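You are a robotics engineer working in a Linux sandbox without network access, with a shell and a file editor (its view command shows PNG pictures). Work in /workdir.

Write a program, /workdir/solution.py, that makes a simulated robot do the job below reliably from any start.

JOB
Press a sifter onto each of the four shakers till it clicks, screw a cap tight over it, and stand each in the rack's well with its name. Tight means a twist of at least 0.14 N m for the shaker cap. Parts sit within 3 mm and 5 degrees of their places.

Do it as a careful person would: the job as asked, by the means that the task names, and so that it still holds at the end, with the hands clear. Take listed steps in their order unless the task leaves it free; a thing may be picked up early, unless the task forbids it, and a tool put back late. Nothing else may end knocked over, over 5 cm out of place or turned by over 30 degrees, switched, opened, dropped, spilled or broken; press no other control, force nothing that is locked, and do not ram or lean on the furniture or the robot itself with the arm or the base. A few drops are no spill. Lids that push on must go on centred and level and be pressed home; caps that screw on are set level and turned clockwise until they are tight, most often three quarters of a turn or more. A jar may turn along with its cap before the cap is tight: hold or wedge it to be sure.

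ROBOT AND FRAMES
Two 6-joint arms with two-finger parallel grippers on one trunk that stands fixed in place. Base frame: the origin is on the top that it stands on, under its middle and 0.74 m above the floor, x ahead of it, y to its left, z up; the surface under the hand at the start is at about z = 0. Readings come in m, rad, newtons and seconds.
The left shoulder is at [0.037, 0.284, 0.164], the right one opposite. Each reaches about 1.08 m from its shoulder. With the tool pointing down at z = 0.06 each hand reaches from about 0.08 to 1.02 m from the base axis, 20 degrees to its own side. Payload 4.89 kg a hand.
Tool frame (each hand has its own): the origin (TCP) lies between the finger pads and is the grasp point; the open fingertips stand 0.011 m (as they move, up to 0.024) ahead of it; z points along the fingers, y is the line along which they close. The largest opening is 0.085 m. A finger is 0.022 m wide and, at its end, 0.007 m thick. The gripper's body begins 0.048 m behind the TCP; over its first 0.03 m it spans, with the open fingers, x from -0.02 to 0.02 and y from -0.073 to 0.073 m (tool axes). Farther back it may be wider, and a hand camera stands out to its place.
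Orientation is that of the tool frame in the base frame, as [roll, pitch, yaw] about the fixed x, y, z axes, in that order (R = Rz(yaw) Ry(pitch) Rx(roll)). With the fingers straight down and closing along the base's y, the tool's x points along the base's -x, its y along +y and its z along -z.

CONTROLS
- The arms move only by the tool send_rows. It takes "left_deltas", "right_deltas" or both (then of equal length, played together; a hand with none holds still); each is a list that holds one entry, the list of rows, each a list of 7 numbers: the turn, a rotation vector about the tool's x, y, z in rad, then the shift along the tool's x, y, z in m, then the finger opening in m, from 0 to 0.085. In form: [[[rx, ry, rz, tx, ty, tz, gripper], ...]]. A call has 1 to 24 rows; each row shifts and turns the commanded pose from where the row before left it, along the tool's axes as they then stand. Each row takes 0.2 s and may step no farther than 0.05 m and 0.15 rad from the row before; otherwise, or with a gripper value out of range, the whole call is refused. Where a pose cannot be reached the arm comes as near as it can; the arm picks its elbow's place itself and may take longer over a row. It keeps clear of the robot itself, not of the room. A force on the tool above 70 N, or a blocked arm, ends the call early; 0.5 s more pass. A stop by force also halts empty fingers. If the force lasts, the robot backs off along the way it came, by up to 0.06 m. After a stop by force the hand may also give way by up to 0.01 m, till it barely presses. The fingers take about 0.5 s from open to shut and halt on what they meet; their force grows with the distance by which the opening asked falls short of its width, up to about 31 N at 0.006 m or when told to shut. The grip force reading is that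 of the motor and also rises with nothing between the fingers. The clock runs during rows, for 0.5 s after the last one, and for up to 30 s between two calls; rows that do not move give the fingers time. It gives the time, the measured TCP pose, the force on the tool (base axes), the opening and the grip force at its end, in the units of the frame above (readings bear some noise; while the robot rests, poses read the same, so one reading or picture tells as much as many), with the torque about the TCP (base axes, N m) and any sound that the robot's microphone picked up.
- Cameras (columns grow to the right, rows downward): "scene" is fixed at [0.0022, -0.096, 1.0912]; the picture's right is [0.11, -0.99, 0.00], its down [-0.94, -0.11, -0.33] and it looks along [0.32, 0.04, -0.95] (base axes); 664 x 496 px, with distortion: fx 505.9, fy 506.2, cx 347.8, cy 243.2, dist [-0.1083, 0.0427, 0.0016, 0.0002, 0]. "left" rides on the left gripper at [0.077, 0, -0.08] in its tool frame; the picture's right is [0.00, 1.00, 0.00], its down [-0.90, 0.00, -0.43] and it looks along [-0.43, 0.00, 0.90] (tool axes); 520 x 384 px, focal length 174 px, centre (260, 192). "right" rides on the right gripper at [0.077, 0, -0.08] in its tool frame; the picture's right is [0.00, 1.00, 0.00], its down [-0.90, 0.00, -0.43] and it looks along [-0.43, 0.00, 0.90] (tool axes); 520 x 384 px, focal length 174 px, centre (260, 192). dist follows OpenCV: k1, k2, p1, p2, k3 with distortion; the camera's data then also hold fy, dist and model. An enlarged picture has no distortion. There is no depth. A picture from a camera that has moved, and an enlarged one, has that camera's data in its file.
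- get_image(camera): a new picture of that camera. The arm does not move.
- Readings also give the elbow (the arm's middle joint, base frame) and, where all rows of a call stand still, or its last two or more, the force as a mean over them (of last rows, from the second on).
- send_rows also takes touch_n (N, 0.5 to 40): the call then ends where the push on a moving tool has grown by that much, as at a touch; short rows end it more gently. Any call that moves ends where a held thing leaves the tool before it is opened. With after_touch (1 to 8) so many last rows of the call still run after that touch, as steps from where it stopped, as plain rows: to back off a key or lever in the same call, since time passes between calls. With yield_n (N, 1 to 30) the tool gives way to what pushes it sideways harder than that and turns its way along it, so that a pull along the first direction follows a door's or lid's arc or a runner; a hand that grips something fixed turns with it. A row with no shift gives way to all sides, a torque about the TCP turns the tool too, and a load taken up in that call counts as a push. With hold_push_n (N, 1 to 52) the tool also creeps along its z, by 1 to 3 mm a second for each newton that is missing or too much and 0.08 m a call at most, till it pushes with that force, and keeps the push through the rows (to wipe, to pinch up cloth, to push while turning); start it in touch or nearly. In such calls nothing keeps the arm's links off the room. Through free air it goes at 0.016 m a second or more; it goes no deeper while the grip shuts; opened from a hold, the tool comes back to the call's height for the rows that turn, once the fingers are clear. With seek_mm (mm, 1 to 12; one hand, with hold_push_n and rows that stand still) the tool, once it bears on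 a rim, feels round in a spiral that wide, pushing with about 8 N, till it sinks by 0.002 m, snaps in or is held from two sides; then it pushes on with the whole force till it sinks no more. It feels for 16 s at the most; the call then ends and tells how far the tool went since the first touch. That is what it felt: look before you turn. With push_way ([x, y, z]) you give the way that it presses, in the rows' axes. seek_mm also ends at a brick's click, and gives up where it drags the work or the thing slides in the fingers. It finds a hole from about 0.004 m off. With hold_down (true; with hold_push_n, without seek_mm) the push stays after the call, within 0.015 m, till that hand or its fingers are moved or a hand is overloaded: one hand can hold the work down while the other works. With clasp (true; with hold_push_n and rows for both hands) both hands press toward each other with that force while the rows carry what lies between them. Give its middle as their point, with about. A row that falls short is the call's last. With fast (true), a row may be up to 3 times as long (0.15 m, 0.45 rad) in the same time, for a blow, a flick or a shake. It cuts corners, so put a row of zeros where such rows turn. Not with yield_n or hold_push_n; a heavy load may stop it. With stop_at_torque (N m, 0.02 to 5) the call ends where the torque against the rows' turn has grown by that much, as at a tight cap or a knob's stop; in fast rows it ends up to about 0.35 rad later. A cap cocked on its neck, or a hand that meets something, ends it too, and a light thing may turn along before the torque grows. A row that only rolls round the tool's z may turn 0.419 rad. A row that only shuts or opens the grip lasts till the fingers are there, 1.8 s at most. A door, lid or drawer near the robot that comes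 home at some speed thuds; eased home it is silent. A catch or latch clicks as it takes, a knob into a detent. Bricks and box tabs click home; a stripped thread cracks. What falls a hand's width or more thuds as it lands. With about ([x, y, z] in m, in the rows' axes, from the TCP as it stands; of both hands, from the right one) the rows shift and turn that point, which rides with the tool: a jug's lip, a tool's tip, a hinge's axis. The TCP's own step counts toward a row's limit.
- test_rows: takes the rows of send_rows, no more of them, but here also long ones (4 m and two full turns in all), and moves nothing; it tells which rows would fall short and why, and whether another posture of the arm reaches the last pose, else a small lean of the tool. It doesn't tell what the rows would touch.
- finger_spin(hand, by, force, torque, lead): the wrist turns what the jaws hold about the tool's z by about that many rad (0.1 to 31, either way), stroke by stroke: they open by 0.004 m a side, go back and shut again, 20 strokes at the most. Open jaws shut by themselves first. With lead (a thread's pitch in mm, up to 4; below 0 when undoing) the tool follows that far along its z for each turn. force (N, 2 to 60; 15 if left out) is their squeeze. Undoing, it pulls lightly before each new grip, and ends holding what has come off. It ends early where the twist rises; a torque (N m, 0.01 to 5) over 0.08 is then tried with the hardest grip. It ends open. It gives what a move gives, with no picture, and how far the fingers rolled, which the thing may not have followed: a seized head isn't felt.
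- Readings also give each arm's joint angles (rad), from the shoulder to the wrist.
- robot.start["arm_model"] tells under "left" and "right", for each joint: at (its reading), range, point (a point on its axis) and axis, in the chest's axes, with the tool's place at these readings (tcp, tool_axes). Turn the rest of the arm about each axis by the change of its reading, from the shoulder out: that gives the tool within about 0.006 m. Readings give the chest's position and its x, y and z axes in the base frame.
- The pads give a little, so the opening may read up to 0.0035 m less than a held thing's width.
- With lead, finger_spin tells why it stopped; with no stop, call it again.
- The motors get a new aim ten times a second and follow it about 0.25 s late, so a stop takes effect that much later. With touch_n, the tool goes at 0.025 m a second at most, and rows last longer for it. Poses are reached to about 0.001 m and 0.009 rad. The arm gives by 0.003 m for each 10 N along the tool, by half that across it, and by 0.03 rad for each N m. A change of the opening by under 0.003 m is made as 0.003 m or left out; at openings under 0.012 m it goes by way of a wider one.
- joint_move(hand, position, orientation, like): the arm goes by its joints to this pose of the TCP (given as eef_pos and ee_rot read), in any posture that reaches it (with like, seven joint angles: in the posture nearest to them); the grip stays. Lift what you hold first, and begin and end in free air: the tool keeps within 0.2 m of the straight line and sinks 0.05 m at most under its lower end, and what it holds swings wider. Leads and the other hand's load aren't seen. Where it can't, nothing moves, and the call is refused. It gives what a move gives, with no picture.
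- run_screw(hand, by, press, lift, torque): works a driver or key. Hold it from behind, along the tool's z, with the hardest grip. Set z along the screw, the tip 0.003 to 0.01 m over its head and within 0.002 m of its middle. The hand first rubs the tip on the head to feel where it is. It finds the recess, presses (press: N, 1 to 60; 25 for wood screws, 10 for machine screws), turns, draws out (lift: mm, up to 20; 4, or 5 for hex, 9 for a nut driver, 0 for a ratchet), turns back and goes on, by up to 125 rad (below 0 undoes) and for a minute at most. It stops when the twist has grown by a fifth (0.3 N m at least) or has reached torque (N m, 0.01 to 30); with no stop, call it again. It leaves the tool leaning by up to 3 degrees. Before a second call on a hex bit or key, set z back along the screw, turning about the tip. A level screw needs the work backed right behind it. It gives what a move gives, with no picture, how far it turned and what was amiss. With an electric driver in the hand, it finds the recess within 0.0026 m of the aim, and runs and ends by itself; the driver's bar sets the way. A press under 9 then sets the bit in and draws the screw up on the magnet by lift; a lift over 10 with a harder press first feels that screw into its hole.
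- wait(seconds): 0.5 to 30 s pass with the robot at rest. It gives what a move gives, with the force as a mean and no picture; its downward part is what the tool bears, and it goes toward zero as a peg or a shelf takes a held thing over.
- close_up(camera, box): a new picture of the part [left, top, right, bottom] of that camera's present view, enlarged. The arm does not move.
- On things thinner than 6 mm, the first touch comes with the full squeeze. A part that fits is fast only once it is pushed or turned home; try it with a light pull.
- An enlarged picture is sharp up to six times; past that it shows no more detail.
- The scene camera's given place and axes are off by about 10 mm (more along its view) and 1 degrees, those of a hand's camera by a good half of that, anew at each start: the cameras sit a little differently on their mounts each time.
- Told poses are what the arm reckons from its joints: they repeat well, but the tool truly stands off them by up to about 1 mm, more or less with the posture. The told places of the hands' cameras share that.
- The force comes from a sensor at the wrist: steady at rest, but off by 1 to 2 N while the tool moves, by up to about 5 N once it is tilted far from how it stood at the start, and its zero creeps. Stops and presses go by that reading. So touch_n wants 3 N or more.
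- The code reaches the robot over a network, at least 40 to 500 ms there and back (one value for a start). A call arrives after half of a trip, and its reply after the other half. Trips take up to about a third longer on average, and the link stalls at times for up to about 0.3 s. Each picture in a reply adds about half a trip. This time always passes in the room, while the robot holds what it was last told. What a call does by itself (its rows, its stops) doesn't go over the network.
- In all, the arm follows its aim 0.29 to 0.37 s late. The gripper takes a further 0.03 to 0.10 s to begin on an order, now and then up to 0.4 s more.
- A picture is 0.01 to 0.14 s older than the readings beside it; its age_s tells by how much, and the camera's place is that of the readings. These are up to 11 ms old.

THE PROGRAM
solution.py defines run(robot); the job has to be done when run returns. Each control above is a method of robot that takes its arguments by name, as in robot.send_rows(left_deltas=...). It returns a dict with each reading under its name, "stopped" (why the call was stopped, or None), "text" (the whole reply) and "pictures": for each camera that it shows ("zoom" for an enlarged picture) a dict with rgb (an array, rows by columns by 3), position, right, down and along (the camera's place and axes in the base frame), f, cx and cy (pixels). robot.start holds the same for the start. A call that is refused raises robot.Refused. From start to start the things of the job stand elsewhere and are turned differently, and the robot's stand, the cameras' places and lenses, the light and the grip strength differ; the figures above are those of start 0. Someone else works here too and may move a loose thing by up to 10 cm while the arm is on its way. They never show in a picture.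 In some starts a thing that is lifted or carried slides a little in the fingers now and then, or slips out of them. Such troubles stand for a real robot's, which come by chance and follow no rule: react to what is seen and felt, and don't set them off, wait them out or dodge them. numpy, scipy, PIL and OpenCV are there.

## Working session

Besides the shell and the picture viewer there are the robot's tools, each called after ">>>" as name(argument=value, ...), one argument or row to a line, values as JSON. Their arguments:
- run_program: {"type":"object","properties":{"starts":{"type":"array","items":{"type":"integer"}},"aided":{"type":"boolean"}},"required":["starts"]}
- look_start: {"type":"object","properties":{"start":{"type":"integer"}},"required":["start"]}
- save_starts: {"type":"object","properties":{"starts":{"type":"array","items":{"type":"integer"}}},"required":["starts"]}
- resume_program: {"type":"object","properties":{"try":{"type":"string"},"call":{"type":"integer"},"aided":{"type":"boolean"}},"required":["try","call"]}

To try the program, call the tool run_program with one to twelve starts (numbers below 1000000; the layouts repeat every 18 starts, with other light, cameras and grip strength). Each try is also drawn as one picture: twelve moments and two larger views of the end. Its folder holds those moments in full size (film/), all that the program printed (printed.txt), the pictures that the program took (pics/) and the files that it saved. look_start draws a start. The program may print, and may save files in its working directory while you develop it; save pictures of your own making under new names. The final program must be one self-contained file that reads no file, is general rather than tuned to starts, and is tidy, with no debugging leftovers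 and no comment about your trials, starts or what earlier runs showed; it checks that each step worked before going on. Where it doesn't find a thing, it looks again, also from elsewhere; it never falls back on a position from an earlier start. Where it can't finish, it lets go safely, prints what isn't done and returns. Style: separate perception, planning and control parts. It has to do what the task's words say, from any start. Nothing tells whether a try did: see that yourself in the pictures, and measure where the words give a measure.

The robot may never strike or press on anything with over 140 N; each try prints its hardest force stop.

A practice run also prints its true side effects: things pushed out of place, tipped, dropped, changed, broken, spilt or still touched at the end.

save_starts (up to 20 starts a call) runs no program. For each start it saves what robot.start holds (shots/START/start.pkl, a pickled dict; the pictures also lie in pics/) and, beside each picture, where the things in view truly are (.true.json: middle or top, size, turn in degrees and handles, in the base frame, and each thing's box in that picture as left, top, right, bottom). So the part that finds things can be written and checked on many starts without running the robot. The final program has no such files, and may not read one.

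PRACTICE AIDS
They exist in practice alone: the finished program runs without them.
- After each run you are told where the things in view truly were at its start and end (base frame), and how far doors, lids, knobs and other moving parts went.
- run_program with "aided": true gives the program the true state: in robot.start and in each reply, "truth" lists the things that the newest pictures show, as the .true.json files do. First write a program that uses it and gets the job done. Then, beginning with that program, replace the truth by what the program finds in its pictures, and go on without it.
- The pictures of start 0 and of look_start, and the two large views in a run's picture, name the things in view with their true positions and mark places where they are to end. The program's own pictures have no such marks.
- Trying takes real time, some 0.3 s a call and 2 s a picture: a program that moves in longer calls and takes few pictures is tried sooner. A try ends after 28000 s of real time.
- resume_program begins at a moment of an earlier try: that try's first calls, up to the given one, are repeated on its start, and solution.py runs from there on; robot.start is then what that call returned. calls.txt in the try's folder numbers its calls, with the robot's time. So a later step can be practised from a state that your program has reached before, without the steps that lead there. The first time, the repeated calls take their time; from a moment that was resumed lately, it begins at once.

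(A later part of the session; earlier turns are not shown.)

```bash
cd /workdir; cat dev/digest.py; python3 dev/digest.py '027*' 3 | cut -c1-220 | head -120
```

```text
# digest.py RUNGLOB : one line per try + troubles
import re,glob,sys,ast,numpy as np
for f in sorted(glob.glob(f'runs/{sys.argv[1]}/log.txt')):
    L=open(f).read().splitlines(); seq=''; slides=0; notes=[]
    for l in L:
        m=re.search(r'touch True (sifter|cap) foot (\[.*?\])',l)
        if m:
            z=ast.literal_eval(m[2])[2]
            if z>60: seq+= (m[1][0].upper()+' ' if z%100<(76 if m[1]=='sifter' else 71) or (83<z<86 and m[1]=='sifter') else m[1][0])
        m=re.search(r'held .* moved (\[.*?\])',l)
        if m and np.linalg.norm(ast.literal_eval(m[1]))>3: slides+=1
        if l.startswith(('Look','Not done','Could','Trace')) or 'went down' in l: notes.append(l.replace('Looking again: ','')[:70])
        if '!' in l and not re.search(r'heard: (snap|click)\W*$',l): notes.append(l.strip()[:110])
    tz=[re.search(r'took (\S+)',l)[1] for l in L if 'is tight' in l]
    print(f[5:-8],'DONE' if any(l.startswith('Done') for l in L) else 'FAIL',L[-1].strip(),'|',seq,'| slides',slides,'seizes',sum('seize' in l for l in L),'Tz',*tz)
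    for n in notes[:int(sys.argv[2]) if len(sys.argv)>2 else 8]: print('     ',n)
027_start70 DONE [521 t1010] end pics 119 cpu 139 | S C S cS cS C  | slides 0 seizes 20 Tz 0.20 0.20 0.20 0.20
      the sifter is not where it was.
027_start71 DONE [529 t1198] end pics 108 cpu 143 | S csS C S C sS C  | slides 1 seizes 23 Tz 0.20 0.20 0.20 0.20
027_start72 DONE [669 t1608] end pics 162 cpu 195 | S cS C S cS C  | slides 0 seizes 25 Tz 0.20 0.20 0.20 0.20
      the left hand missed the sifter.
      the sifter met nothing.
      [493 t1214] ! stopped in row 5 (right hand): the held thing left the tool; the commanded pose is now the measu
027_start73 DONE [676 t1335] end pics 148 cpu 210 | S C S C S C S C  | slides 1 seizes 27 Tz 0.20 0.20 0.20 0.20
      [224 t455] ! stopped in row 5 (right hand): the held thing left the tool; the commanded pose is now the measur
      the salt shaker slipped out of the right hand.
      the left hand missed the cap.
027_start74 DONE [541 t1083] end pics 105 cpu 132 | sS C S cC S cC S C  | slides 2 seizes 22 Tz 0.20 0.20 0.20 0.20
027_start75 DONE [530 t1044] end pics 104 cpu 131 | sS C S C S C S C  | slides 0 seizes 22 Tz 0.20 0.20 0.20 0.20
027_start76 DONE [563 t1199] end pics 122 cpu 145 | S C S C S cS C  | slides 0 seizes 22 Tz 0.20 0.20 0.20 0.20
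      the left hand missed the sifter.
027_start77 DONE [556 t1148] end pics 107 cpu 143 | S C sS C S C S C  | slides 0 seizes 23 Tz 0.20 0.20 0.20 0.20
027_start78 DONE [679 t1394] end pics 137 cpu 212 | S C S C S C S C  | slides 1 seizes 27 Tz 0.20 0.20 0.20 0.20
      [132 t267] ! stopped in row 5 (right hand): the held thing left the tool; the commanded pose is now the measur
      the garlic shaker slipped out of the right hand.
027_start79 DONE [659 t1408] end pics 151 cpu 214 | S C sssS cC sS C sS cC  | slides 3 seizes 24 Tz 0.20 0.20 0.20 0.20
      the right hand missed the sifter.
      the pepper shaker is not where it was.
027_start80 DONE [556 t1124] end pics 107 cpu 141 | S C S C sssS C S C  | slides 0 seizes 22 Tz 0.20 0.20 0.20 0.20
027_start81 DONE [556 t1149] end pics 120 cpu 140 | sS C S C S cC S C  | slides 0 seizes 21 Tz 0.20 0.20 0.20 0.20
      the right hand missed the sifter.
```

```bash
cd /workdir; cat dev/x_log.py; cat dev/p4_control.py
```

```text
# ---- dev logging (not part of the final program) ----
import pickle, time, traceback
DEV = {"n": 0, "truth": [], "pics": 0, "shots": []}
def _mm(v): return np.round(np.asarray(v) * 1000, 1).tolist()
_CALLS = open("moves.txt", "w"); _LOG = open("log.txt", "w"); _print = print
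def print(*a, **k):
    _print(*a, file=_LOG, flush=True)
    if not str(a[0]).startswith("  ["): _print(str(a[0])[:110])
def _say(*a): print(f"  [{DEV['n']} t{DEV.get('t', 0):.0f}]", *a)
def _true(part):
    name = {"sifter": "sifter", "cap": "shaker cap"}.get(part.kind, part.label)
    c = [t for t in DEV["truth"] if t["name"] == name]
    if not c: return ""
    t = min(c, key=lambda t: np.linalg.norm(part.centre - t["centre"]))
    return f"err {_mm(part.centre - t['centre'])} tilt {math.degrees(part.tilt):.1f}/{t['tilt']}"
def _wrap(cls, name, after=None, before=None):
    old = getattr(cls, name)
    def new(self, *a, **k):
        if before: before(self, *a, **k)
        r = old(self, *a, **k)
        if after: after(self, r, *a, **k)
        return r
    setattr(cls, name, new)
def _call(self, r, control, **k):
    DEV["n"] += 1; DEV["t"] = r.get("time_s", DEV.get("t", 0))
    if r["pictures"]:
        DEV["truth"] = r.get("truth", []); DEV["pics"] += 1
    odd = [l for l in r["text"].splitlines() if l.startswith("heard") or (l.startswith("stopped") and "as much as was asked" not in l)]
    if "left_eef_pos" in r and control != "close_up":
        for s in SIDES:
            rows = k.get(s + "_deltas")
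            if rows: _print(DEV["n"], DEV["t"], s, len(rows[0]), "sum", np.sum(rows[0], 0)[:6].round(4).tolist(), rows[0][-1][6], {a: b for a, b in k.items() if "deltas" not in a}, "->",
                            *[r[s + "_" + n] for n in ("eef_pos", "ee_rot", "ft_force", "wrist_torque", "finger_gap")], file=_CALLS, flush=True)
    if odd: _say("!", " | ".join(odd)[:260])
_wrap(Link, "call", _call)
def _shot(self, view, arm, box, near=False):
    DEV["shots"].append(dict(n=DEV["n"], side=arm.side, png=cv2.imencode(".png", view.rgb.astype(np.uint8))[1], told=view.told, f=view.focal, mid=view.middle,
                             body=view.body.astype(np.float32), tool=arm.pose, held=arm.held and vars(arm.held), truth=DEV["truth"]))
_wrap(Eyes, "shot", _shot)
def _logfn(name, show):
    old = globals()[name]
    def new(*a, **k):
        r = old(*a, **k); show(r, *a, **k); return r
    globals()[name] = new
def _meas(r, part, views, *a, **k): DEV["s"] = max(DEV.get("s", 0), r[1])
_logfn("measure", _meas)
_logfn("measure_held", lambda r, part, view, tool: _say(f"held {part.label} s{r[1]:.2f} at {_mm(r[0].centre)} moved {_mm(r[0].centre - part.centre)} lean {np.degrees(r[0].axis[:2]).round(1).tolist()}", _true(r[0].moved(tool))))
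_logfn("calibrate", lambda r, cam, views, rack: _say("cal", _mm(cam.error[:3]), np.degrees(cam.error[3:]).round(2).tolist(), "misfit", _mm(r), len(views)))
_wrap(Eyes, "sees", lambda s, r, arm, part: _say(f"sees {part.label} s{DEV['s']:.2f}", r and f"{'FLIPPED ' * r.flipped}{_mm(r.centre)} shift {np.linalg.norm(r.centre - part.centre) * 1000:.1f} {_true(r)}"), lambda s, *a: DEV.update(s=0))
def _rack(s, r, arm):
    t = [t for t in DEV["truth"] if t["name"] == "shaker rack"]
    _say("rack", _mm(s.world.rack.pose[:2, 3]), t and f"err {_mm(s.world.rack.pose[:2, 3] - t[0]['centre'][:2])}")
_wrap(Eyes, "check_rack", _rack)
_wrap(Survey, "read", lambda s, r, views, shakers, th: _say("survey", r, "T" * th, len(views), f"boards {len(s.world.boards)} table {s.world.far:.2f} {s.world.left:.2f}", " ".join(f"{p.label[:3]}{'L' * p.lying}{'W' * bool(p.name and s.world.in_well(p))}({p.centre[0]:.3f},{p.centre[1]:.3f})" for p in s.world.parts), f"cpu {time.process_time():.0f}"))
_wrap(Arm, "touch", lambda s, r, *a: _say("touch", r, s.held and f"{s.held.label} foot {_mm(s.load.foot)}", "F", s.reading("ft_force").tolist()))
def _bring(s, r, foot): _say("bring", _mm(foot), "left", _mm(s.load.foot - foot), "calls", DEV["n"] - DEV["b"], f"tilt {math.degrees(s.load.tilt):.1f}", "W", s.wrench.tolist())
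_wrap(Arm, "bring", _bring, lambda *a: DEV.update(b=DEV["n"]))
_wrap(Arm, "rest", lambda s, r, *a, **k: None)
_wrap(Arm, "seize", lambda s, r, part: _say(f"seize {s.side} {part.label} gap {s.gap} gf {s.reading('gripper_force')} lean {angle_between(s.held.axis, -UP):.2f}"))
_wrap(Arm, "screw", lambda s, r, angle, *a, **k: _say(f"screw {angle:.2f} stop {bool(r)} wound {s.wound:.2f} top {_mm(s.load.top)} F {s.reading('ft_force').tolist()} Tz {s.reading('wrist_torque')[2]}"))
_wrap(Job, "press", lambda s, r, arm, d: _say("press", r, "F", arm.reading("ft_force").tolist(), "tcp", _mm(arm.pose[2, 3])))
def _check(self, *a):
    robot, self.link.robot = self.link.robot, None
    start = self.link.last
    pickle.dump(self, open(f"state_{DEV['n']}.pkl", "wb")) if DEV.get("keep") else None
    self.link.robot = robot
for _n in ("assemble", "press_sifter", "start_cap", "tighten", "stand_in_well", "round"):
    _wrap(Job, _n, None, (lambda n: lambda s, *a: _say("==", n, *[getattr(x, "label", getattr(x, "side", x)) for x in a]))(_n))
def run(robot):
    job = Job(robot)
    try:
        job.run()
    except Exception:
        print(traceback.format_exc())
    finally:
        _say("end pics", DEV["pics"], "cpu", round(time.process_time()))
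        pickle.dump(dict(shots=DEV["shots"], cams={s: vars(c) for s, c in job.eyes.cameras.items()}), open("shots.pkl", "wb"))


# ============================================================================
# Control
# ============================================================================

ROW_SHIFT = 0.049
ROW_TURN = 0.148
ROW_ROLL = 0.41
TOUCH = 4.0
GUARD = 6.0
GIVE = 0.0003


class Trouble(Exception):
    """A step did not work out; the job looks again and retries."""


class NoWay(Trouble):
    """The planner knows no free way; nothing has moved."""


class Link:
    """The line to the robot: keeps the last readings and what was heard."""

    def __init__(self, robot):
        self.robot, self.last, self.sounds = robot, robot.start, []

    def call(self, control, **arguments):
        try:
            reply = getattr(self.robot, control)(**arguments)
        except self.robot.Refused as refusal:
            raise Trouble(f"a call was refused: {refusal}") from refusal
        if "left_eef_pos" in reply:
            self.last = reply
        self.sounds += [line for line in reply["text"].splitlines() if line.startswith("heard")]
        return reply


class Arm:
    """One arm: its last readings and its moves.

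    held: the part in the fingers, in the tool frame.
    retreat: while the tool is down among the things, the place to which it can go straight back.
    """

    def __init__(self, link, side):
        self.link, self.side = link, side
        self.opening, self.held, self.retreat = FULL_OPEN, None, None

    def reading(self, name):
        return np.array(self.link.last[f"{self.side}_{name}"], float)

    @property
    def pose(self):
        return frame(Rotation.from_euler("xyz", self.reading("ee_rot")).as_matrix(), self.reading("eef_pos"))

    @property
    def joints(self):
        return np.delete(self.reading("joint angles"), 2)

    @property
    def gap(self):
        return float(self.reading("finger_gap"))

    @property
    def wrench(self):
        return np.array([self.reading("ft_force"), self.reading("wrist_torque")])

    @property
    def wound(self):
        """How far the wrist is turned clockwise from its middle."""
        return self.joints[5] * (1 if self.side == "right" else -1)

    @property
    def load(self):
        """The held part in the base frame."""
        return self.held.moved(self.pose)

    @property
    def stance(self):
        return Stance(self.side, self.joints, self.gap, self.held)

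    def row(self, spin=(0, 0, 0), shift=(0, 0, 0)):
        return [float(value) for value in (*spin, *shift, self.opening)]

    def rows_through(self, poses, step):
        """Rows from the present pose through the given ones; they start and end gently."""
        rows, last = [], self.pose
        for index, pose in enumerate(poses):
            if index + 1 < len(poses):
                leap = np.linalg.inv(last) @ poses[index + 1]
                ease = min(1.0, 0.5 + 0.25 * len(rows))
                if (np.linalg.norm(leap[:3, 3]) < step * ease
                        and np.linalg.norm(turn_vector(leap[:3, :3])) < 0.98 * ROW_TURN * ease):
                    continue
            for stop in between(last, pose, min(ROW_SHIFT, 1.1 * step), ROW_TURN):
                change = np.linalg.inv(last) @ stop
                rows.append(self.row(turn_vector(change[:3, :3]), change[:3, 3]))
                last = stop
        return rows

    def send(self, rows, **options):
        """Play rows; gives why they were stopped, or None."""
        for first in range(0, len(rows), 24):
            stopped = self.link.call("send_rows", **{f"{self.side}_deltas": [rows[first:first + 24]]}, **options)["stopped"]
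            if self.held and not self.spans(self.held):
                lost, self.held = self.held, None
                raise Trouble(f"the {lost.label} slipped out of the {self.side} hand")
            if stopped:
                return stopped
        return None

    def rest(self, count, **options):
        return self.send([self.row()] * count, **options)

    def miss(self, target):
        pose = self.pose
        return np.linalg.norm(pose[:3, 3] - target[:3, 3]), np.linalg.norm(turn_vector(pose[:3, :3].T @ target[:3, :3]))

    def follow(self, poses, step=0.045, **options):
        target = poses[-1]
        for _ in range(2):
            stopped = self.send(self.rows_through(poses, step), **options)
            distance, angle = self.miss(target)
            if not stopped and distance < 0.004 and angle < 0.05:
                return
            if stopped or distance > 0.02 or angle > 0.1:
                break
            poses = [target]
        raise Trouble(f"the {self.side} arm did not arrive ({stopped or 'it fell short'})")

    def line(self, target, step=0.03, **options):
        self.follow(between(self.pose, target, 0.005, 0.03), step, **options)

    def settle(self, target):
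        """Go straight to a pose and take out what error remains."""
        for _ in range(3):
            distance, angle = self.miss(target)
            if distance < 0.0004 and angle < 0.008:
                break
            self.line(target)

    def shift(self, shift):
        """A row that shifts the tool along the base axes."""
        return self.row(shift=shift @ self.pose[:3, :3])

    def bring(self, foot):
        """Hold the part upright with its foot exactly at a point.

        The joints stick on very small steps, so each correction goes by way of the same small loop.
        """
        aside = np.array([0.002, 0.002, 0.0])
        self.line(posing(self.pose, self.held, self.held.standing(foot)))
        for _ in range(4):
            error = foot - self.load.foot
            if np.linalg.norm(error[:2]) < 0.0003:
                break
            self.send([self.shift(step) for step in (error + aside + 0.003 * UP, -aside, -0.002 * UP, -0.001 * UP)])

    def touch(self, depth, step=0.001):
        """Go slowly down by a depth at most; True if something was met on the way."""
        return bool(self.send([self.shift(-step * UP)] * math.ceil(depth / step), touch_n=TOUCH))

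    def steady_wrench(self):
        """The force on the tool and the torque about the held part's foot, as the mean of a few readings."""
        readings = []
        for _ in range(2):
            self.rest(2)
            readings.append(self.wrench)
        force, torque = np.mean(readings, 0)
        return np.array([force, torque - np.cross(self.load.foot - self.pose[:3, 3], force)])

    def sink(self, height):
        """Lower the held part till it bears on something; True if its foot is then at about a height."""
        for _ in range(3):
            free = self.wrench[0, 2]
            if not self.touch(self.load.foot[2] - height + 0.004):
                raise Trouble(f"the {self.held.label} met nothing")
            if abs(self.load.foot[2] - height) < 0.002:
                return True
            self.send([self.shift(-0.002 * UP), self.row(), self.row()])
            if self.wrench[0, 2] - free > 2:
                break
        return abs(self.load.foot[2] - height) < 0.003

    def ease_off(self):
        """Rise till the tool no longer presses down."""
        self.send([self.shift(UP * GIVE * max(self.wrench[0, 2] - 2, 0) / 2)] * 2)

    def roll(self, angle):
        count = math.ceil(abs(angle) / ROW_ROLL)
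        if count and self.send([self.row(UP * angle / count)] * count):
            raise Trouble(f"the {self.side} wrist was blocked")

    def screw(self, angle, lead=0.0, **options):
        """Turn the held part clockwise about its own axis, and advance by the lead for each turn."""
        count, inward = math.ceil(angle / ROW_TURN), -self.held.axis
        step = inward * angle / count
        return self.send([self.row(step, step * lead / math.tau)] * count, about=self.held.top.tolist(), **options)

    def spans(self, part):
        return -0.005 < self.gap - 2 * part.radius < 0.002

    def grip(self, opening):
        if opening != self.opening:
            self.opening = opening
            self.rest(1)

    def seize(self, part):
        """Shut the fingers on a part; they centre it between them."""
        self.grip(0.0)
        if not self.spans(part):
            raise Trouble(f"the {self.side} hand missed the {part.label}")
        held = part.moved(np.linalg.inv(self.pose))
        if held.kind != "shaker" and held.axis[2] > 0:
            held = held.reversed()
        self.held = replace(held, centre=held.centre * [1, 0, 1], axis=unit(held.axis * [1, 0, 1]))

    def release(self):
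        """Open the fingers a little; gives the part as it was left."""
        part, self.held = self.load, None
        self.grip(2 * part.radius + RELEASE)
        return part

    def back_out(self):
        if self.retreat is not None:
            self.line(frame(self.pose[:3, :3], self.retreat))
            self.retreat = None


class Mover:
    """Moves the two arms about above the things."""

    def __init__(self, link, planner):
        self.planner = planner
        self.arms = {side: Arm(link, side) for side in SIDES}

    def other(self, arm):
        return self.arms[SIDES[arm.side == "left"]]

    def travel(self, arm, pose):
        arm.back_out()
        distance, angle = arm.miss(pose)
        if distance > 0.002 or angle > 0.01:
            path = self.planner.route(arm.stance, self.planner.solve(arm.side, pose)[0], self.other(arm).stance)
            if path is None:
                raise NoWay(f"the {arm.side} arm has no free way")
            arm.follow(path)

    def park(self, arm):
        self.travel(arm, parking(arm.side))

    def park_both(self):
        first, second = self.arms.values()
        with contextlib.suppress(NoWay):
            self.park(first)
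        self.park(second)
        self.park(first)

    def go(self, arm, pose):
        """Take one arm to a pose, with the other one out of its way."""
        self.park(self.other(arm))
        self.travel(arm, pose)

    def enter(self, arm, entry):
        """Go to a pose from which the tool will go down among the things."""
        self.go(arm, entry)
        arm.retreat = entry[:3, 3]
```

```bash
cd /workdir; for s in 72 73 76 79 81; do echo "--- $s"; grep -n -B7 -A4 -E "missed the|met nothing" runs/027_start$s/log.txt | cut -c1-260; done
```

```text
--- 72
47-  [159 t413] == assemble pepper shaker
48-  [161 t420] sees pepper shaker s0.52 [125.2, 94.5, 40.0] shift 0.3 
49-  [167 t434] seize left pepper shaker gap 0.0435 gf 42.5 lean 0.00
50-  [170 t440] held pepper shaker s0.40 at [-0.9, 0.3, 15.1] moved [-0.4, 0.3, -0.1] lean [-0.7, 0.1] 
51-  [173 t451] touch True pepper shaker foot [360.6, -180.6, 10.3] F [0.2, 0.1, 1.2]
52-  [175 t455] == press_sifter pepper
53-  [177 t459] sees sifter s0.73 [214.5, 76.0, 5.0] shift 0.4 
54:Looking again: the left hand missed the sifter.
55-  [182 t473] == round
56-  [211 t516] survey True  16 boards 2 table 0.68 0.68 cayW(0.327,-0.066) sal(0.454,-0.232) gar(0.256,-0.170) pep(0.361,-0.181) cap(0.227,0.375) cap(0.198,0.281) cap(0.136,-0.211) sif(0.442,0.387) sif(0.160,0.160) sif(0.198,-0.054) cpu 77
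57-  [211 t516] == assemble garlic shaker
58-  [213 t535] sees garlic shaker s0.47 [255.8, -169.4, 50.0] shift 0.8 
--
105-  [335 t833] sees sifter s0.71 [441.9, 387.9, 15.0] shift 0.7 
106-  [341 t851] seize left sifter gap 0.0381 gf 42.8 lean 0.00
107-  [343 t853] held sifter s0.40 at [-0.4, -0.2, 19.8] moved [0.0, -0.2, 0.0] lean [-0.4, -0.0] 
108-  [345 t859] sees pepper shaker s0.56 [360.5, -180.8, 50.0] shift 0.5 
109-  [346 t859] held sifter s0.42 at [-1.9, -0.1, 19.7] moved [-1.5, 0.1, -0.1] lean [-0.1, -0.0] 
110-  [351 t871] bring [360.5, -180.8, 93.0] left [-0.4, -0.1, -0.2] calls 5 tilt 0.3 W [[0.8, -0.5, 0.6], [0.09, 0.13, -0.02]]
111-  [352 t875] touch False sifter foot [360.9, -181.6, 82.1] F [0.0, 0.1, 4.0]
112:Looking again: the sifter met nothing.
113-  [352 t875] == round
114-  [380 t917] survey True  16 boards 2 table 0.68 0.68 garW(0.325,-0.002) cayW(0.327,-0.066) sal(0.454,-0.232) pep(0.360,-0.181) cap(0.227,0.375) cap(0.198,0.281) sif(0.160,0.160) cpu 124
115-  [382 t930] held sifter s0.40 at [-1.7, 0.3, 19.7] moved [0.2, 0.4, -0.0] lean [-0.1, -0.0] 
116-  [385 t942] touch True sifter foot [196.1, 0.2, -1.3] F [0.1, -0.1, 0.8]
--- 73
169-  [519 t1073] held sifter s0.56 at [-0.1, 0.2, 18.8] moved [-0.0, -0.1, 0.0] lean [0.2, 0.0] 
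170-  [523 t1080] bring [210.1, -0.1, 83.0] left [0.1, -0.0, -0.4] calls 4 tilt 0.1 W [[-0.4, 0.1, -0.2], [-0.01, -0.04, -0.02]]
171-  [524 t1084] touch True sifter foot [210.4, 0.2, 73.2] F [0.4, -0.2, 1.0]
172-  [531 t1091] ! heard: snap
173-  [533 t1093] press True F [1.4, -0.2, 6.3] tcp 92.8
174-  [535 t1096] == start_cap cayenne
175-  [538 t1104] sees cap s0.59 [202.1, 232.6, 16.9] shift 0.6 
176:Looking again: the left hand missed the cap.
177-  [546 t1117] == round
178-  [574 t1143] survey True  16 boards 2 table 0.72 0.58 salW(0.328,0.046) pepW(0.332,-0.018) garW(0.337,-0.082) cay(0.205,0.027) cap(0.155,0.311) cpu 189
179-  [574 t1143] == assemble cayenne shaker
180-  [574 t1143] == start_cap cayenne
--- 76
137-  [379 t842] == press_sifter cayenne
138-  [381 t847] sees sifter s0.60 [213.8, 380.5, 10.6] shift 0.4 
139-  [388 t864] seize left sifter gap 0.038 gf 34.2 lean 0.72
140-  [390 t866] held sifter s0.41 at [7.9, -0.7, 18.8] moved [-0.7, -0.7, -2.4] lean [-39.8, -0.4] 
141-  [394 t880] held sifter s0.43 at [7.4, -0.6, 18.7] moved [-0.5, 0.1, -0.0] lean [-39.6, -0.5] 
142-  [397 t890] touch True sifter foot [163.8, 90.5, 1.8] F [0.1, -1.5, 1.2]
143-  [401 t896] sees sifter s0.67 [164.3, 89.8, 5.0] shift 0.7 
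144:Looking again: the left hand missed the sifter.
145-  [407 t909] == round
146-  [435 t943] survey True  16 boards 2 table 0.72 0.68 salW(0.337,0.096) pepW(0.334,0.032) garW(0.331,-0.032) cay(0.209,0.000) cap(0.534,0.386) sif(0.072,0.054) cpu 121
147-  [435 t943] == assemble cayenne shaker
148-  [435 t943] == press_sifter cayenne
--- 79
5-  [52 t97] == assemble pepper shaker
6-  [55 t120] sees pepper shaker s0.45 [525.1, 403.5, 50.0] shift 2.2 
7-  [61 t133] seize left pepper shaker gap 0.0441 gf 32.8 lean 0.00
8-  [64 t140] held pepper shaker s0.41 at [-1.3, -0.4, 15.3] moved [-0.4, -0.4, -0.0] lean [-0.6, -0.2] 
9-  [67 t151] touch True pepper shaker foot [149.8, -74.4, 0.2] F [0.3, 0.1, 1.2]
10-  [69 t154] == press_sifter pepper
11-  [72 t163] sees sifter s0.66 [444.7, -243.6, 15.0] shift 0.1 
12:Looking again: the right hand missed the sifter.
13-  [78 t176] == round
14-  [106 t206] survey True  16 boards 2 table 0.72 0.68 cay(0.450,0.098) gar(0.539,-0.261) pep(0.151,-0.075) sal(0.512,-0.295) cap(0.291,-0.373) cap(0.242,-0.040) cap(0.229,0.323) cap(0.254,0.051) sif(0.381,-0.199) sif(0.456,-0.135) sif(0.408,0.504) sif(0.122
15-  [106 t206] == assemble pepper shaker
16-  [106 t206] == press_sifter pepper
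--- 81
136-  [370 t789] == assemble garlic shaker
137-  [372 t794] sees garlic shaker s0.41 [202.8, -450.5, 40.0] shift 0.2 
138-  [379 t808] seize right garlic shaker gap 0.0436 gf 29.3 lean 0.48
139-  [382 t814] held garlic shaker s0.37 at [-3.5, -0.1, 18.4] moved [-0.5, -0.1, 1.2] lean [26.6, -0.0] 
140-  [385 t825] touch True garlic shaker foot [224.8, -0.2, -1.0] F [0.5, 0.6, -1.1]
141-  [387 t828] == press_sifter garlic
142-  [389 t832] sees sifter s0.59 [199.4, -348.3, 12.7] shift 1.1 
143:Looking again: the right hand missed the sifter.
144-  [395 t850] == round
145-  [423 t881] survey True  16 boards 2 table 0.71 0.58 salW(0.355,0.058) pepW(0.371,-0.004) cayW(0.403,-0.128) gar(0.224,-0.001) cap(0.249,-0.263) sif(0.137,-0.292) cpu 115
146-  [423 t881] == assemble garlic shaker
147-  [423 t881] == press_sifter garlic
```

```bash
cd /workdir; cat dev/p0_head.py dev/p1_model.py
```

```text
"""Assemble the shaker set: sifter on, cap screwed tight, shaker into its well.

Parts of the program:
  model       sizes of the things, arm kinematics and body shapes
  perception  finding and measuring things with the hand cameras
  planning    collision checks, grasps, free spots and paths
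  control     moves, grips and touches of the two arms
  job         the steps of the job, each with its check
"""
import collections
import contextlib
import functools
import itertools
import math
from dataclasses import dataclass, field, replace

import cv2
import numpy as np
from scipy import ndimage
from scipy.optimize import least_squares
from scipy.sparse.csgraph import dijkstra
from scipy.spatial.transform import Rotation


# ============================================================================
# Model
# ============================================================================

SIDES = ("left", "right")
UP = np.array([0.0, 0.0, 1.0])
FULL_OPEN = 0.085
RELEASE = 0.014
BOARD = 0.010
CORNER = 0.012
RADIUS = {"shaker": 0.022, "sifter": 0.019, "cap": 0.0225}
HEIGHT = {"shaker": 0.080, "sifter": 0.010, "cap": 0.023}
BORE = {"sifter": 0.01725, "cap": 0.0192}
RISE = {"sifter": 0.002, "cap": 0.0035}
RACK = np.array([0.092, 0.264, 0.028])
WELLS = np.array([(0.010, y, RACK[2]) for y in (0.096, 0.032, -0.032, -0.096)])
WELL_FLOOR = 0.008
LEAFLET_LEAN = 0.47
CAMERA = np.array([0.077, 0.0, -0.08])


def unit(v):
    v = np.asarray(v, float)
    return v / np.linalg.norm(v, axis=-1, keepdims=True)


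def turn(vector):
    return Rotation.from_rotvec(vector).as_matrix()


def turn_vector(matrix):
    return Rotation.from_matrix(matrix).as_rotvec()


def heading(angle):
    return np.array([math.cos(angle), math.sin(angle), 0.0])


def angle_between(a, b):
    return math.acos(np.clip(unit(a) @ unit(b), -1, 1))


def across(axis):
    """Two unit vectors at right angles to the axis; the first is level."""
    first = np.cross(UP, axis)
    first = unit(first) if np.linalg.norm(first) > 1e-6 else np.array([0.0, 1.0, 0.0])
    return first, np.cross(axis, first)


def frame(rotation=np.eye(3), position=(0, 0, 0)):
    pose = np.eye(4)
    pose[:3, :3], pose[:3, 3] = rotation, position
    return pose


def tool_axes(along, closing):
    return np.column_stack([np.cross(closing, along), closing, along])


def aligning(a, b):
    """The least turn that takes direction a to direction b."""
    return Rotation.align_vectors([b], [a])[0].as_matrix()


def pointing_down(yaw):
    return turn(UP * yaw) @ np.diag([-1.0, 1.0, -1.0])


def shifted(pose, shift):
    return frame(pose[:3, :3], pose[:3, 3] + shift)


def apply(pose, points):
    return np.asarray(points) @ pose[:3, :3].T + pose[:3, 3]


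def carried(poses, points):
    """Each of the points as each of the poses carries it."""
    return np.einsum("nij,pj->npi", poses[:, :3, :3], points[:, :3]) + poses[:, None, :3, 3]


def between(start, end, step=0.01, step_turn=0.05):
    """Poses along the straight way from start to end, the start left out."""
    spin = turn_vector(start[:3, :3].T @ end[:3, :3])
    shift = end[:3, 3] - start[:3, 3]
    count = max(1, math.ceil(np.linalg.norm(shift) / step), math.ceil(np.linalg.norm(spin) / step_turn))
    share = np.arange(1, count + 1)[:, None] / count
    poses = np.tile(np.eye(4), (count, 1, 1))
    poses[:, :3, :3] = start[:3, :3] @ turn(share * spin)
    poses[:, :3, 3] = start[:3, 3] + share * shift
    return poses


def fingertip(gap):
    """How far the fingertips stand ahead of the TCP at an opening."""
    return float(np.interp(gap, [0, 0.02, 0.04, 0.06, 0.075, 0.085],
                           [0.0245, 0.0242, 0.0223, 0.0186, 0.0145, 0.011]))


@dataclass(eq=False)
class Part:
    """A shaker, sifter or cap: a cylinder whose axis points from foot to top.

    fitted: what a shaker has got on it. flipped: a sifter or cap has its open side at the top.
    """

    kind: str
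    centre: np.ndarray
    axis: np.ndarray
    name: str = ""
    fitted: tuple = ()
    flipped: bool = False

    @property
    def radius(self):
        return RADIUS["cap" if "cap" in self.fitted else self.kind]

    @property
    def height(self):
        return HEIGHT[self.kind]

    @property
    def foot(self):
        return self.centre - self.axis * self.height / 2

    @property
    def top(self):
        return self.foot + self.axis * (self.height + sum(RISE[kind] for kind in self.fitted))

    @property
    def tilt(self):
        return math.acos(min(1.0, abs(self.axis[2])))

    @property
    def lying(self):
        return self.tilt > 0.7

    @property
    def label(self):
        return f"{self.name} {self.kind}".strip()

    @property
    def pose(self):
        return frame(np.column_stack([*across(self.axis), self.axis]), self.foot)

    def placed(self, pose):
        """The same part with its foot and axis as in the pose."""
        return replace(self, centre=apply(pose, UP * self.height / 2), axis=pose[:3, 2])

    def standing(self, foot):
        return self.placed(frame(position=foot))

    def reversed(self):
        """The same sifter or cap with its other face taken for the top."""
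        return replace(self, axis=-self.axis, flipped=not self.flipped)

    def moved(self, pose):
        return replace(self, centre=apply(pose, self.centre), axis=pose[:3, :3] @ self.axis)

    def spheres(self):
        """Spheres that roughly fill the part: rings at its two ends and a core."""
        ball = min(0.007, self.height / 2)
        first, second = across(self.axis)
        ring = np.array([math.cos(a) * first + math.sin(a) * second for a in np.arange(8) * math.pi / 4])
        levels = np.linspace(self.foot + ball * self.axis, self.top - ball * self.axis,
                             4 if self.kind == "shaker" else 2)
        centres = (levels[:, None] + (self.radius - ball) * ring).reshape(-1, 3)
        return np.column_stack([centres, np.full(len(centres), ball)])


@dataclass(eq=False)
class Box:
    """A block that stands on the xy plane of its pose."""

    pose: np.ndarray
    size: np.ndarray

    def overhang(self, points):
        local = (points - self.pose[:3, 3]) @ self.pose[:3, :3]
        return np.abs(local - UP * self.size[2] / 2) - self.size / 2

    def distance(self, points):
        over = self.overhang(points)
        return np.linalg.norm(np.maximum(over, 0), axis=-1) + np.minimum(over.max(-1), 0)

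    def outside(self, points):
        """How far points lie outside the block's ground plan with its round corners; negative inside."""
        over = self.overhang(points)[..., :2] + CORNER
        return np.linalg.norm(np.maximum(over, 0), axis=-1) + np.minimum(over.max(-1), 0) - CORNER

    def corners(self, margin=0.0):
        signs = np.array(list(itertools.product((-1, 1), repeat=3)))
        return apply(self.pose, signs * (self.size / 2 + margin) + UP * self.size[2] / 2)


def leaflet_box(foot, width=0.42):
    """The leaning leaflet and the room behind it, from the pose of the middle of its lower edge."""
    return Box(foot @ frame(turn([0, LEAFLET_LEAN, 0])) @ frame(position=(0.06, 0, 0)), np.array([0.12, width, 0.298]))


@dataclass
class World:
    """What is known of the table. walls: the x and y up to which there is no wall beyond its far and left edges."""

    parts: list = field(default_factory=list)
    boards: list = field(default_factory=list)
    leaflet: list = field(default_factory=lambda: [leaflet_box(frame(position=(x, 0, 0)), 0.76) for x in (0.45, 0.53)])
    rack: Box = None
    wells: tuple = ()
    near: float = -0.05
    far: float = 0.67
    left: float = 0.55
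    right: float = -0.55
    walls: tuple = (far, left)

    def push_back_walls(self):
        """The walls stand no nearer than the table's edges and the shakers reach."""
        spheres = np.vstack([(self.far, self.left, 0, 0)] + [part.spheres() for part in self.of_kind("shaker")])
        self.walls = tuple(np.maximum(self.walls, np.max(spheres[:, :2] + spheres[:, 3:], 0)))

    def on_table(self, points, margin=0.0):
        x, y = points[..., 0], points[..., 1]
        return (x > self.near + margin) & (x < self.far - margin) & (y > self.right + margin) & (y < self.left - margin)

    def off_boards(self, points):
        return np.min([board.outside(points) for board in self.boards] + [np.ones(points.shape[:-1])], 0)

    def ground(self, points):
        return BOARD * (self.off_boards(points) < 0)

    def shaker(self, name):
        return next((part for part in self.parts if part.name == name), None)

    def replace(self, old, new):
        self.parts = [part for part in self.parts if part is not old] + ([new] if new else [])

    def of_kind(self, kind):
        return [part for part in self.parts if part.kind == kind]

    def well(self, name):
        """The middle of the floor of the well with a name."""
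        return apply(self.rack.pose, WELLS[self.wells.index(name)] * [1, 1, 0] + UP * WELL_FLOOR)

    def in_well(self, shaker):
        return "cap" in shaker.fitted and np.linalg.norm(shaker.foot - self.well(shaker.name)) < 0.008


POLE = np.array([[[0, 0, 0.0], [0, 0, 0.035]], [[-0.09, 0, 0.092], [0.062, 0, 0.092]],
                 [[0, 0, 0.1], [-0.19, 0, 1.05]]])
POLE_RADII = np.array([0.052, 0.028, 0.02])


def hand_spheres(gap):
    """Spheres (x, y, z, radius) that cover the hand, in the tool frame."""
    tip, half = fingertip(gap), gap / 2
    knuckle = (0.052 + 0.14 * gap, -0.062 - 0.22 * gap)
    spheres = [(0, 0, -0.072, 0.026), (0, 0, -0.115, 0.040), (0, 0, -0.15, 0.040),
               (0.081, 0, -0.098, 0.021), (0.053, 0, -0.113, 0.012), (-0.040, 0, -0.100, 0.026)]
    for side in (-1, 1):
        spheres.append((0, side * 0.022, -0.082, 0.025))
        for x in (-0.0075, 0, 0.0075):
            spheres.append((x, side * (half + 0.0035), tip - 0.0035, 0.0036))
        for x in (-0.005, 0.005):
            spheres += [(x, side * (half + 0.007), tip - back, 0.007) for back in (0.013, 0.025, 0.037)]
        wrist = np.array([half + 0.021, tip - 0.051])
        for share, x in itertools.product((0, 0.5, 1), (-0.006, 0.006)):
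            y, z = wrist + share * (np.array(knuckle) - wrist)
            spheres.append((x, side * y, z, 0.013))
    return np.array(spheres)


class Kinematics:
    """One six-joint arm with its elbow up. The left arm mirrors the right one."""

    LINK_RADII = np.array([0.076, 0.062, 0.060, 0.052, 0.058, 0.040, 0.041, 0.041, 0.041])

    def __init__(self, side, model, chest):
        real = [0, 1, 3, 4, 5, 6]
        points = np.array(model["point"])[real] + chest
        lift_axis = np.array(model["axis"][1])
        self.mirror = np.array([1.0, -1.0 if side == "left" else 1.0, 1.0])
        self.base = points[0]
        self.limits = np.array(model["range"])[real]
        sideways = np.abs((points - self.base) @ lift_axis)
        self.shoulder_offset, self.elbow_offset, self.wrist_offset = sideways[[1, 2, 4]]
        flat = points - np.outer((points - self.base) @ lift_axis, lift_axis)
        self.upper, self.fore = np.linalg.norm(np.diff(flat[1:4], axis=0), axis=1)
        self.wrist = abs((points[5] - points[4]) @ model["axis"][5])
        self.hand = abs((model["tcp"] + chest - points[4]) @ model["axis"][6])

    @staticmethod
    def _plane(swing):
        zero = np.zeros_like(swing)
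        return (np.stack([np.cos(swing), np.sin(swing), zero], -1),
                np.stack([-np.sin(swing), np.cos(swing), zero], -1))

    @staticmethod
    def _wrist_axes(ahead, aside, pitch, bend):
        pitch, bend = pitch[:, None], bend[:, None]
        outward = np.cos(pitch) * ahead - np.sin(pitch) * UP
        under = -np.sin(pitch) * ahead - np.cos(pitch) * UP
        return (-outward, np.sin(bend) * aside - np.cos(bend) * under,
                np.sin(bend) * under + np.cos(bend) * aside)

    def forward(self, joints):
        """Tool poses and the end points of the link capsules for rows of joint angles."""
        q = np.atleast_2d(joints)
        ahead, aside = self._plane(q[:, 0])
        x, y, z = self._wrist_axes(ahead, aside, q[:, 1] + q[:, 2] - q[:, 3], q[:, 4])
        lift, bent, roll = q[:, 1:2], q[:, 1:2] + q[:, 2:3], q[:, 5:6]
        upper = np.sin(lift) * ahead + np.cos(lift) * UP
        elbow = self.upper * upper
        wrist = elbow + self.fore * (np.sin(bent) * ahead + np.cos(bent) * UP)
        shoulder, inner = self.shoulder_offset * aside, self.elbow_offset * aside
        bend = wrist + self.wrist_offset * aside
        centre = bend - self.wrist * x
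        floor = np.zeros_like(ahead) - self.base[2] * UP
        links = [(floor, floor + 0.02 * UP), (floor + 0.06 * UP, 0.02 * UP + 0 * floor),
                 (0.04 * aside, shoulder + 0.02 * aside), (shoulder, shoulder + elbow),
                 (elbow + inner + 0.02 * aside, elbow + shoulder + 0.01 * aside),
                 (elbow + inner, wrist + inner), (wrist - 0.015 * aside, bend),
                 (bend + 0.02 * x, centre), (centre - 0.02 * z, centre + 0.07 * z)]
        poses = np.tile(np.eye(4), (len(q), 1, 1))
        axes = np.stack([np.cos(roll) * x + np.sin(roll) * y, np.cos(roll) * y - np.sin(roll) * x, z], -1)
        poses[:, :3, :3] = axes * np.outer(self.mirror, self.mirror)
        poses[:, :3, 3] = (centre + self.hand * z) * self.mirror + self.base
        return poses, np.array(links).transpose(2, 0, 1, 3) * self.mirror + self.base

    def inverse(self, poses):
        """Joint angles for tool poses; NaN where out of reach or near a singular posture."""
        poses = np.reshape(poses, (-1, 4, 4))
        axes = poses[:, :3, :3] * np.outer(self.mirror, self.mirror)
        tool_x, tool_z = axes[:, :, 0], axes[:, :, 2]
        centre = (poses[:, :3, 3] - self.base) * self.mirror - self.hand * tool_z
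        radius = np.hypot(centre[:, 0], centre[:, 1])
        with np.errstate(invalid="ignore", divide="ignore"):
            swing = np.arctan2(centre[:, 1], centre[:, 0]) - np.arcsin(self.wrist_offset / radius)
            ahead, aside = self._plane(swing)
            bend = np.arccos(np.sum(tool_z * aside, 1))
            pitch = np.arctan2(-np.sum(tool_z * ahead, 1), -tool_z[:, 2])
            x, y, _ = self._wrist_axes(ahead, aside, pitch, bend)
            roll = np.arctan2(np.sum(tool_x * y, 1), np.sum(tool_x * x, 1))
            out = np.sum(centre * ahead, 1) - self.wrist * np.cos(pitch)
            rise = centre[:, 2] + self.wrist * np.sin(pitch)
            elbow = np.arccos((out ** 2 + rise ** 2 - self.upper ** 2 - self.fore ** 2)
                              / (2 * self.upper * self.fore))
            lift = np.arctan2(out, rise) - np.arctan2(self.fore * np.sin(elbow),
                                                     self.upper + self.fore * np.cos(elbow))
            q = np.stack([swing, lift, elbow, lift + elbow - pitch, bend, roll], 1)
            good = (np.all((q > self.limits[:, 0] + 0.04) & (q < self.limits[:, 1] - 0.04), 1)
                    & (elbow > 0.35) & (np.sin(bend) > 0.3) & (radius > self.wrist_offset + 0.04))
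        q[~good] = np.nan
        return q
```

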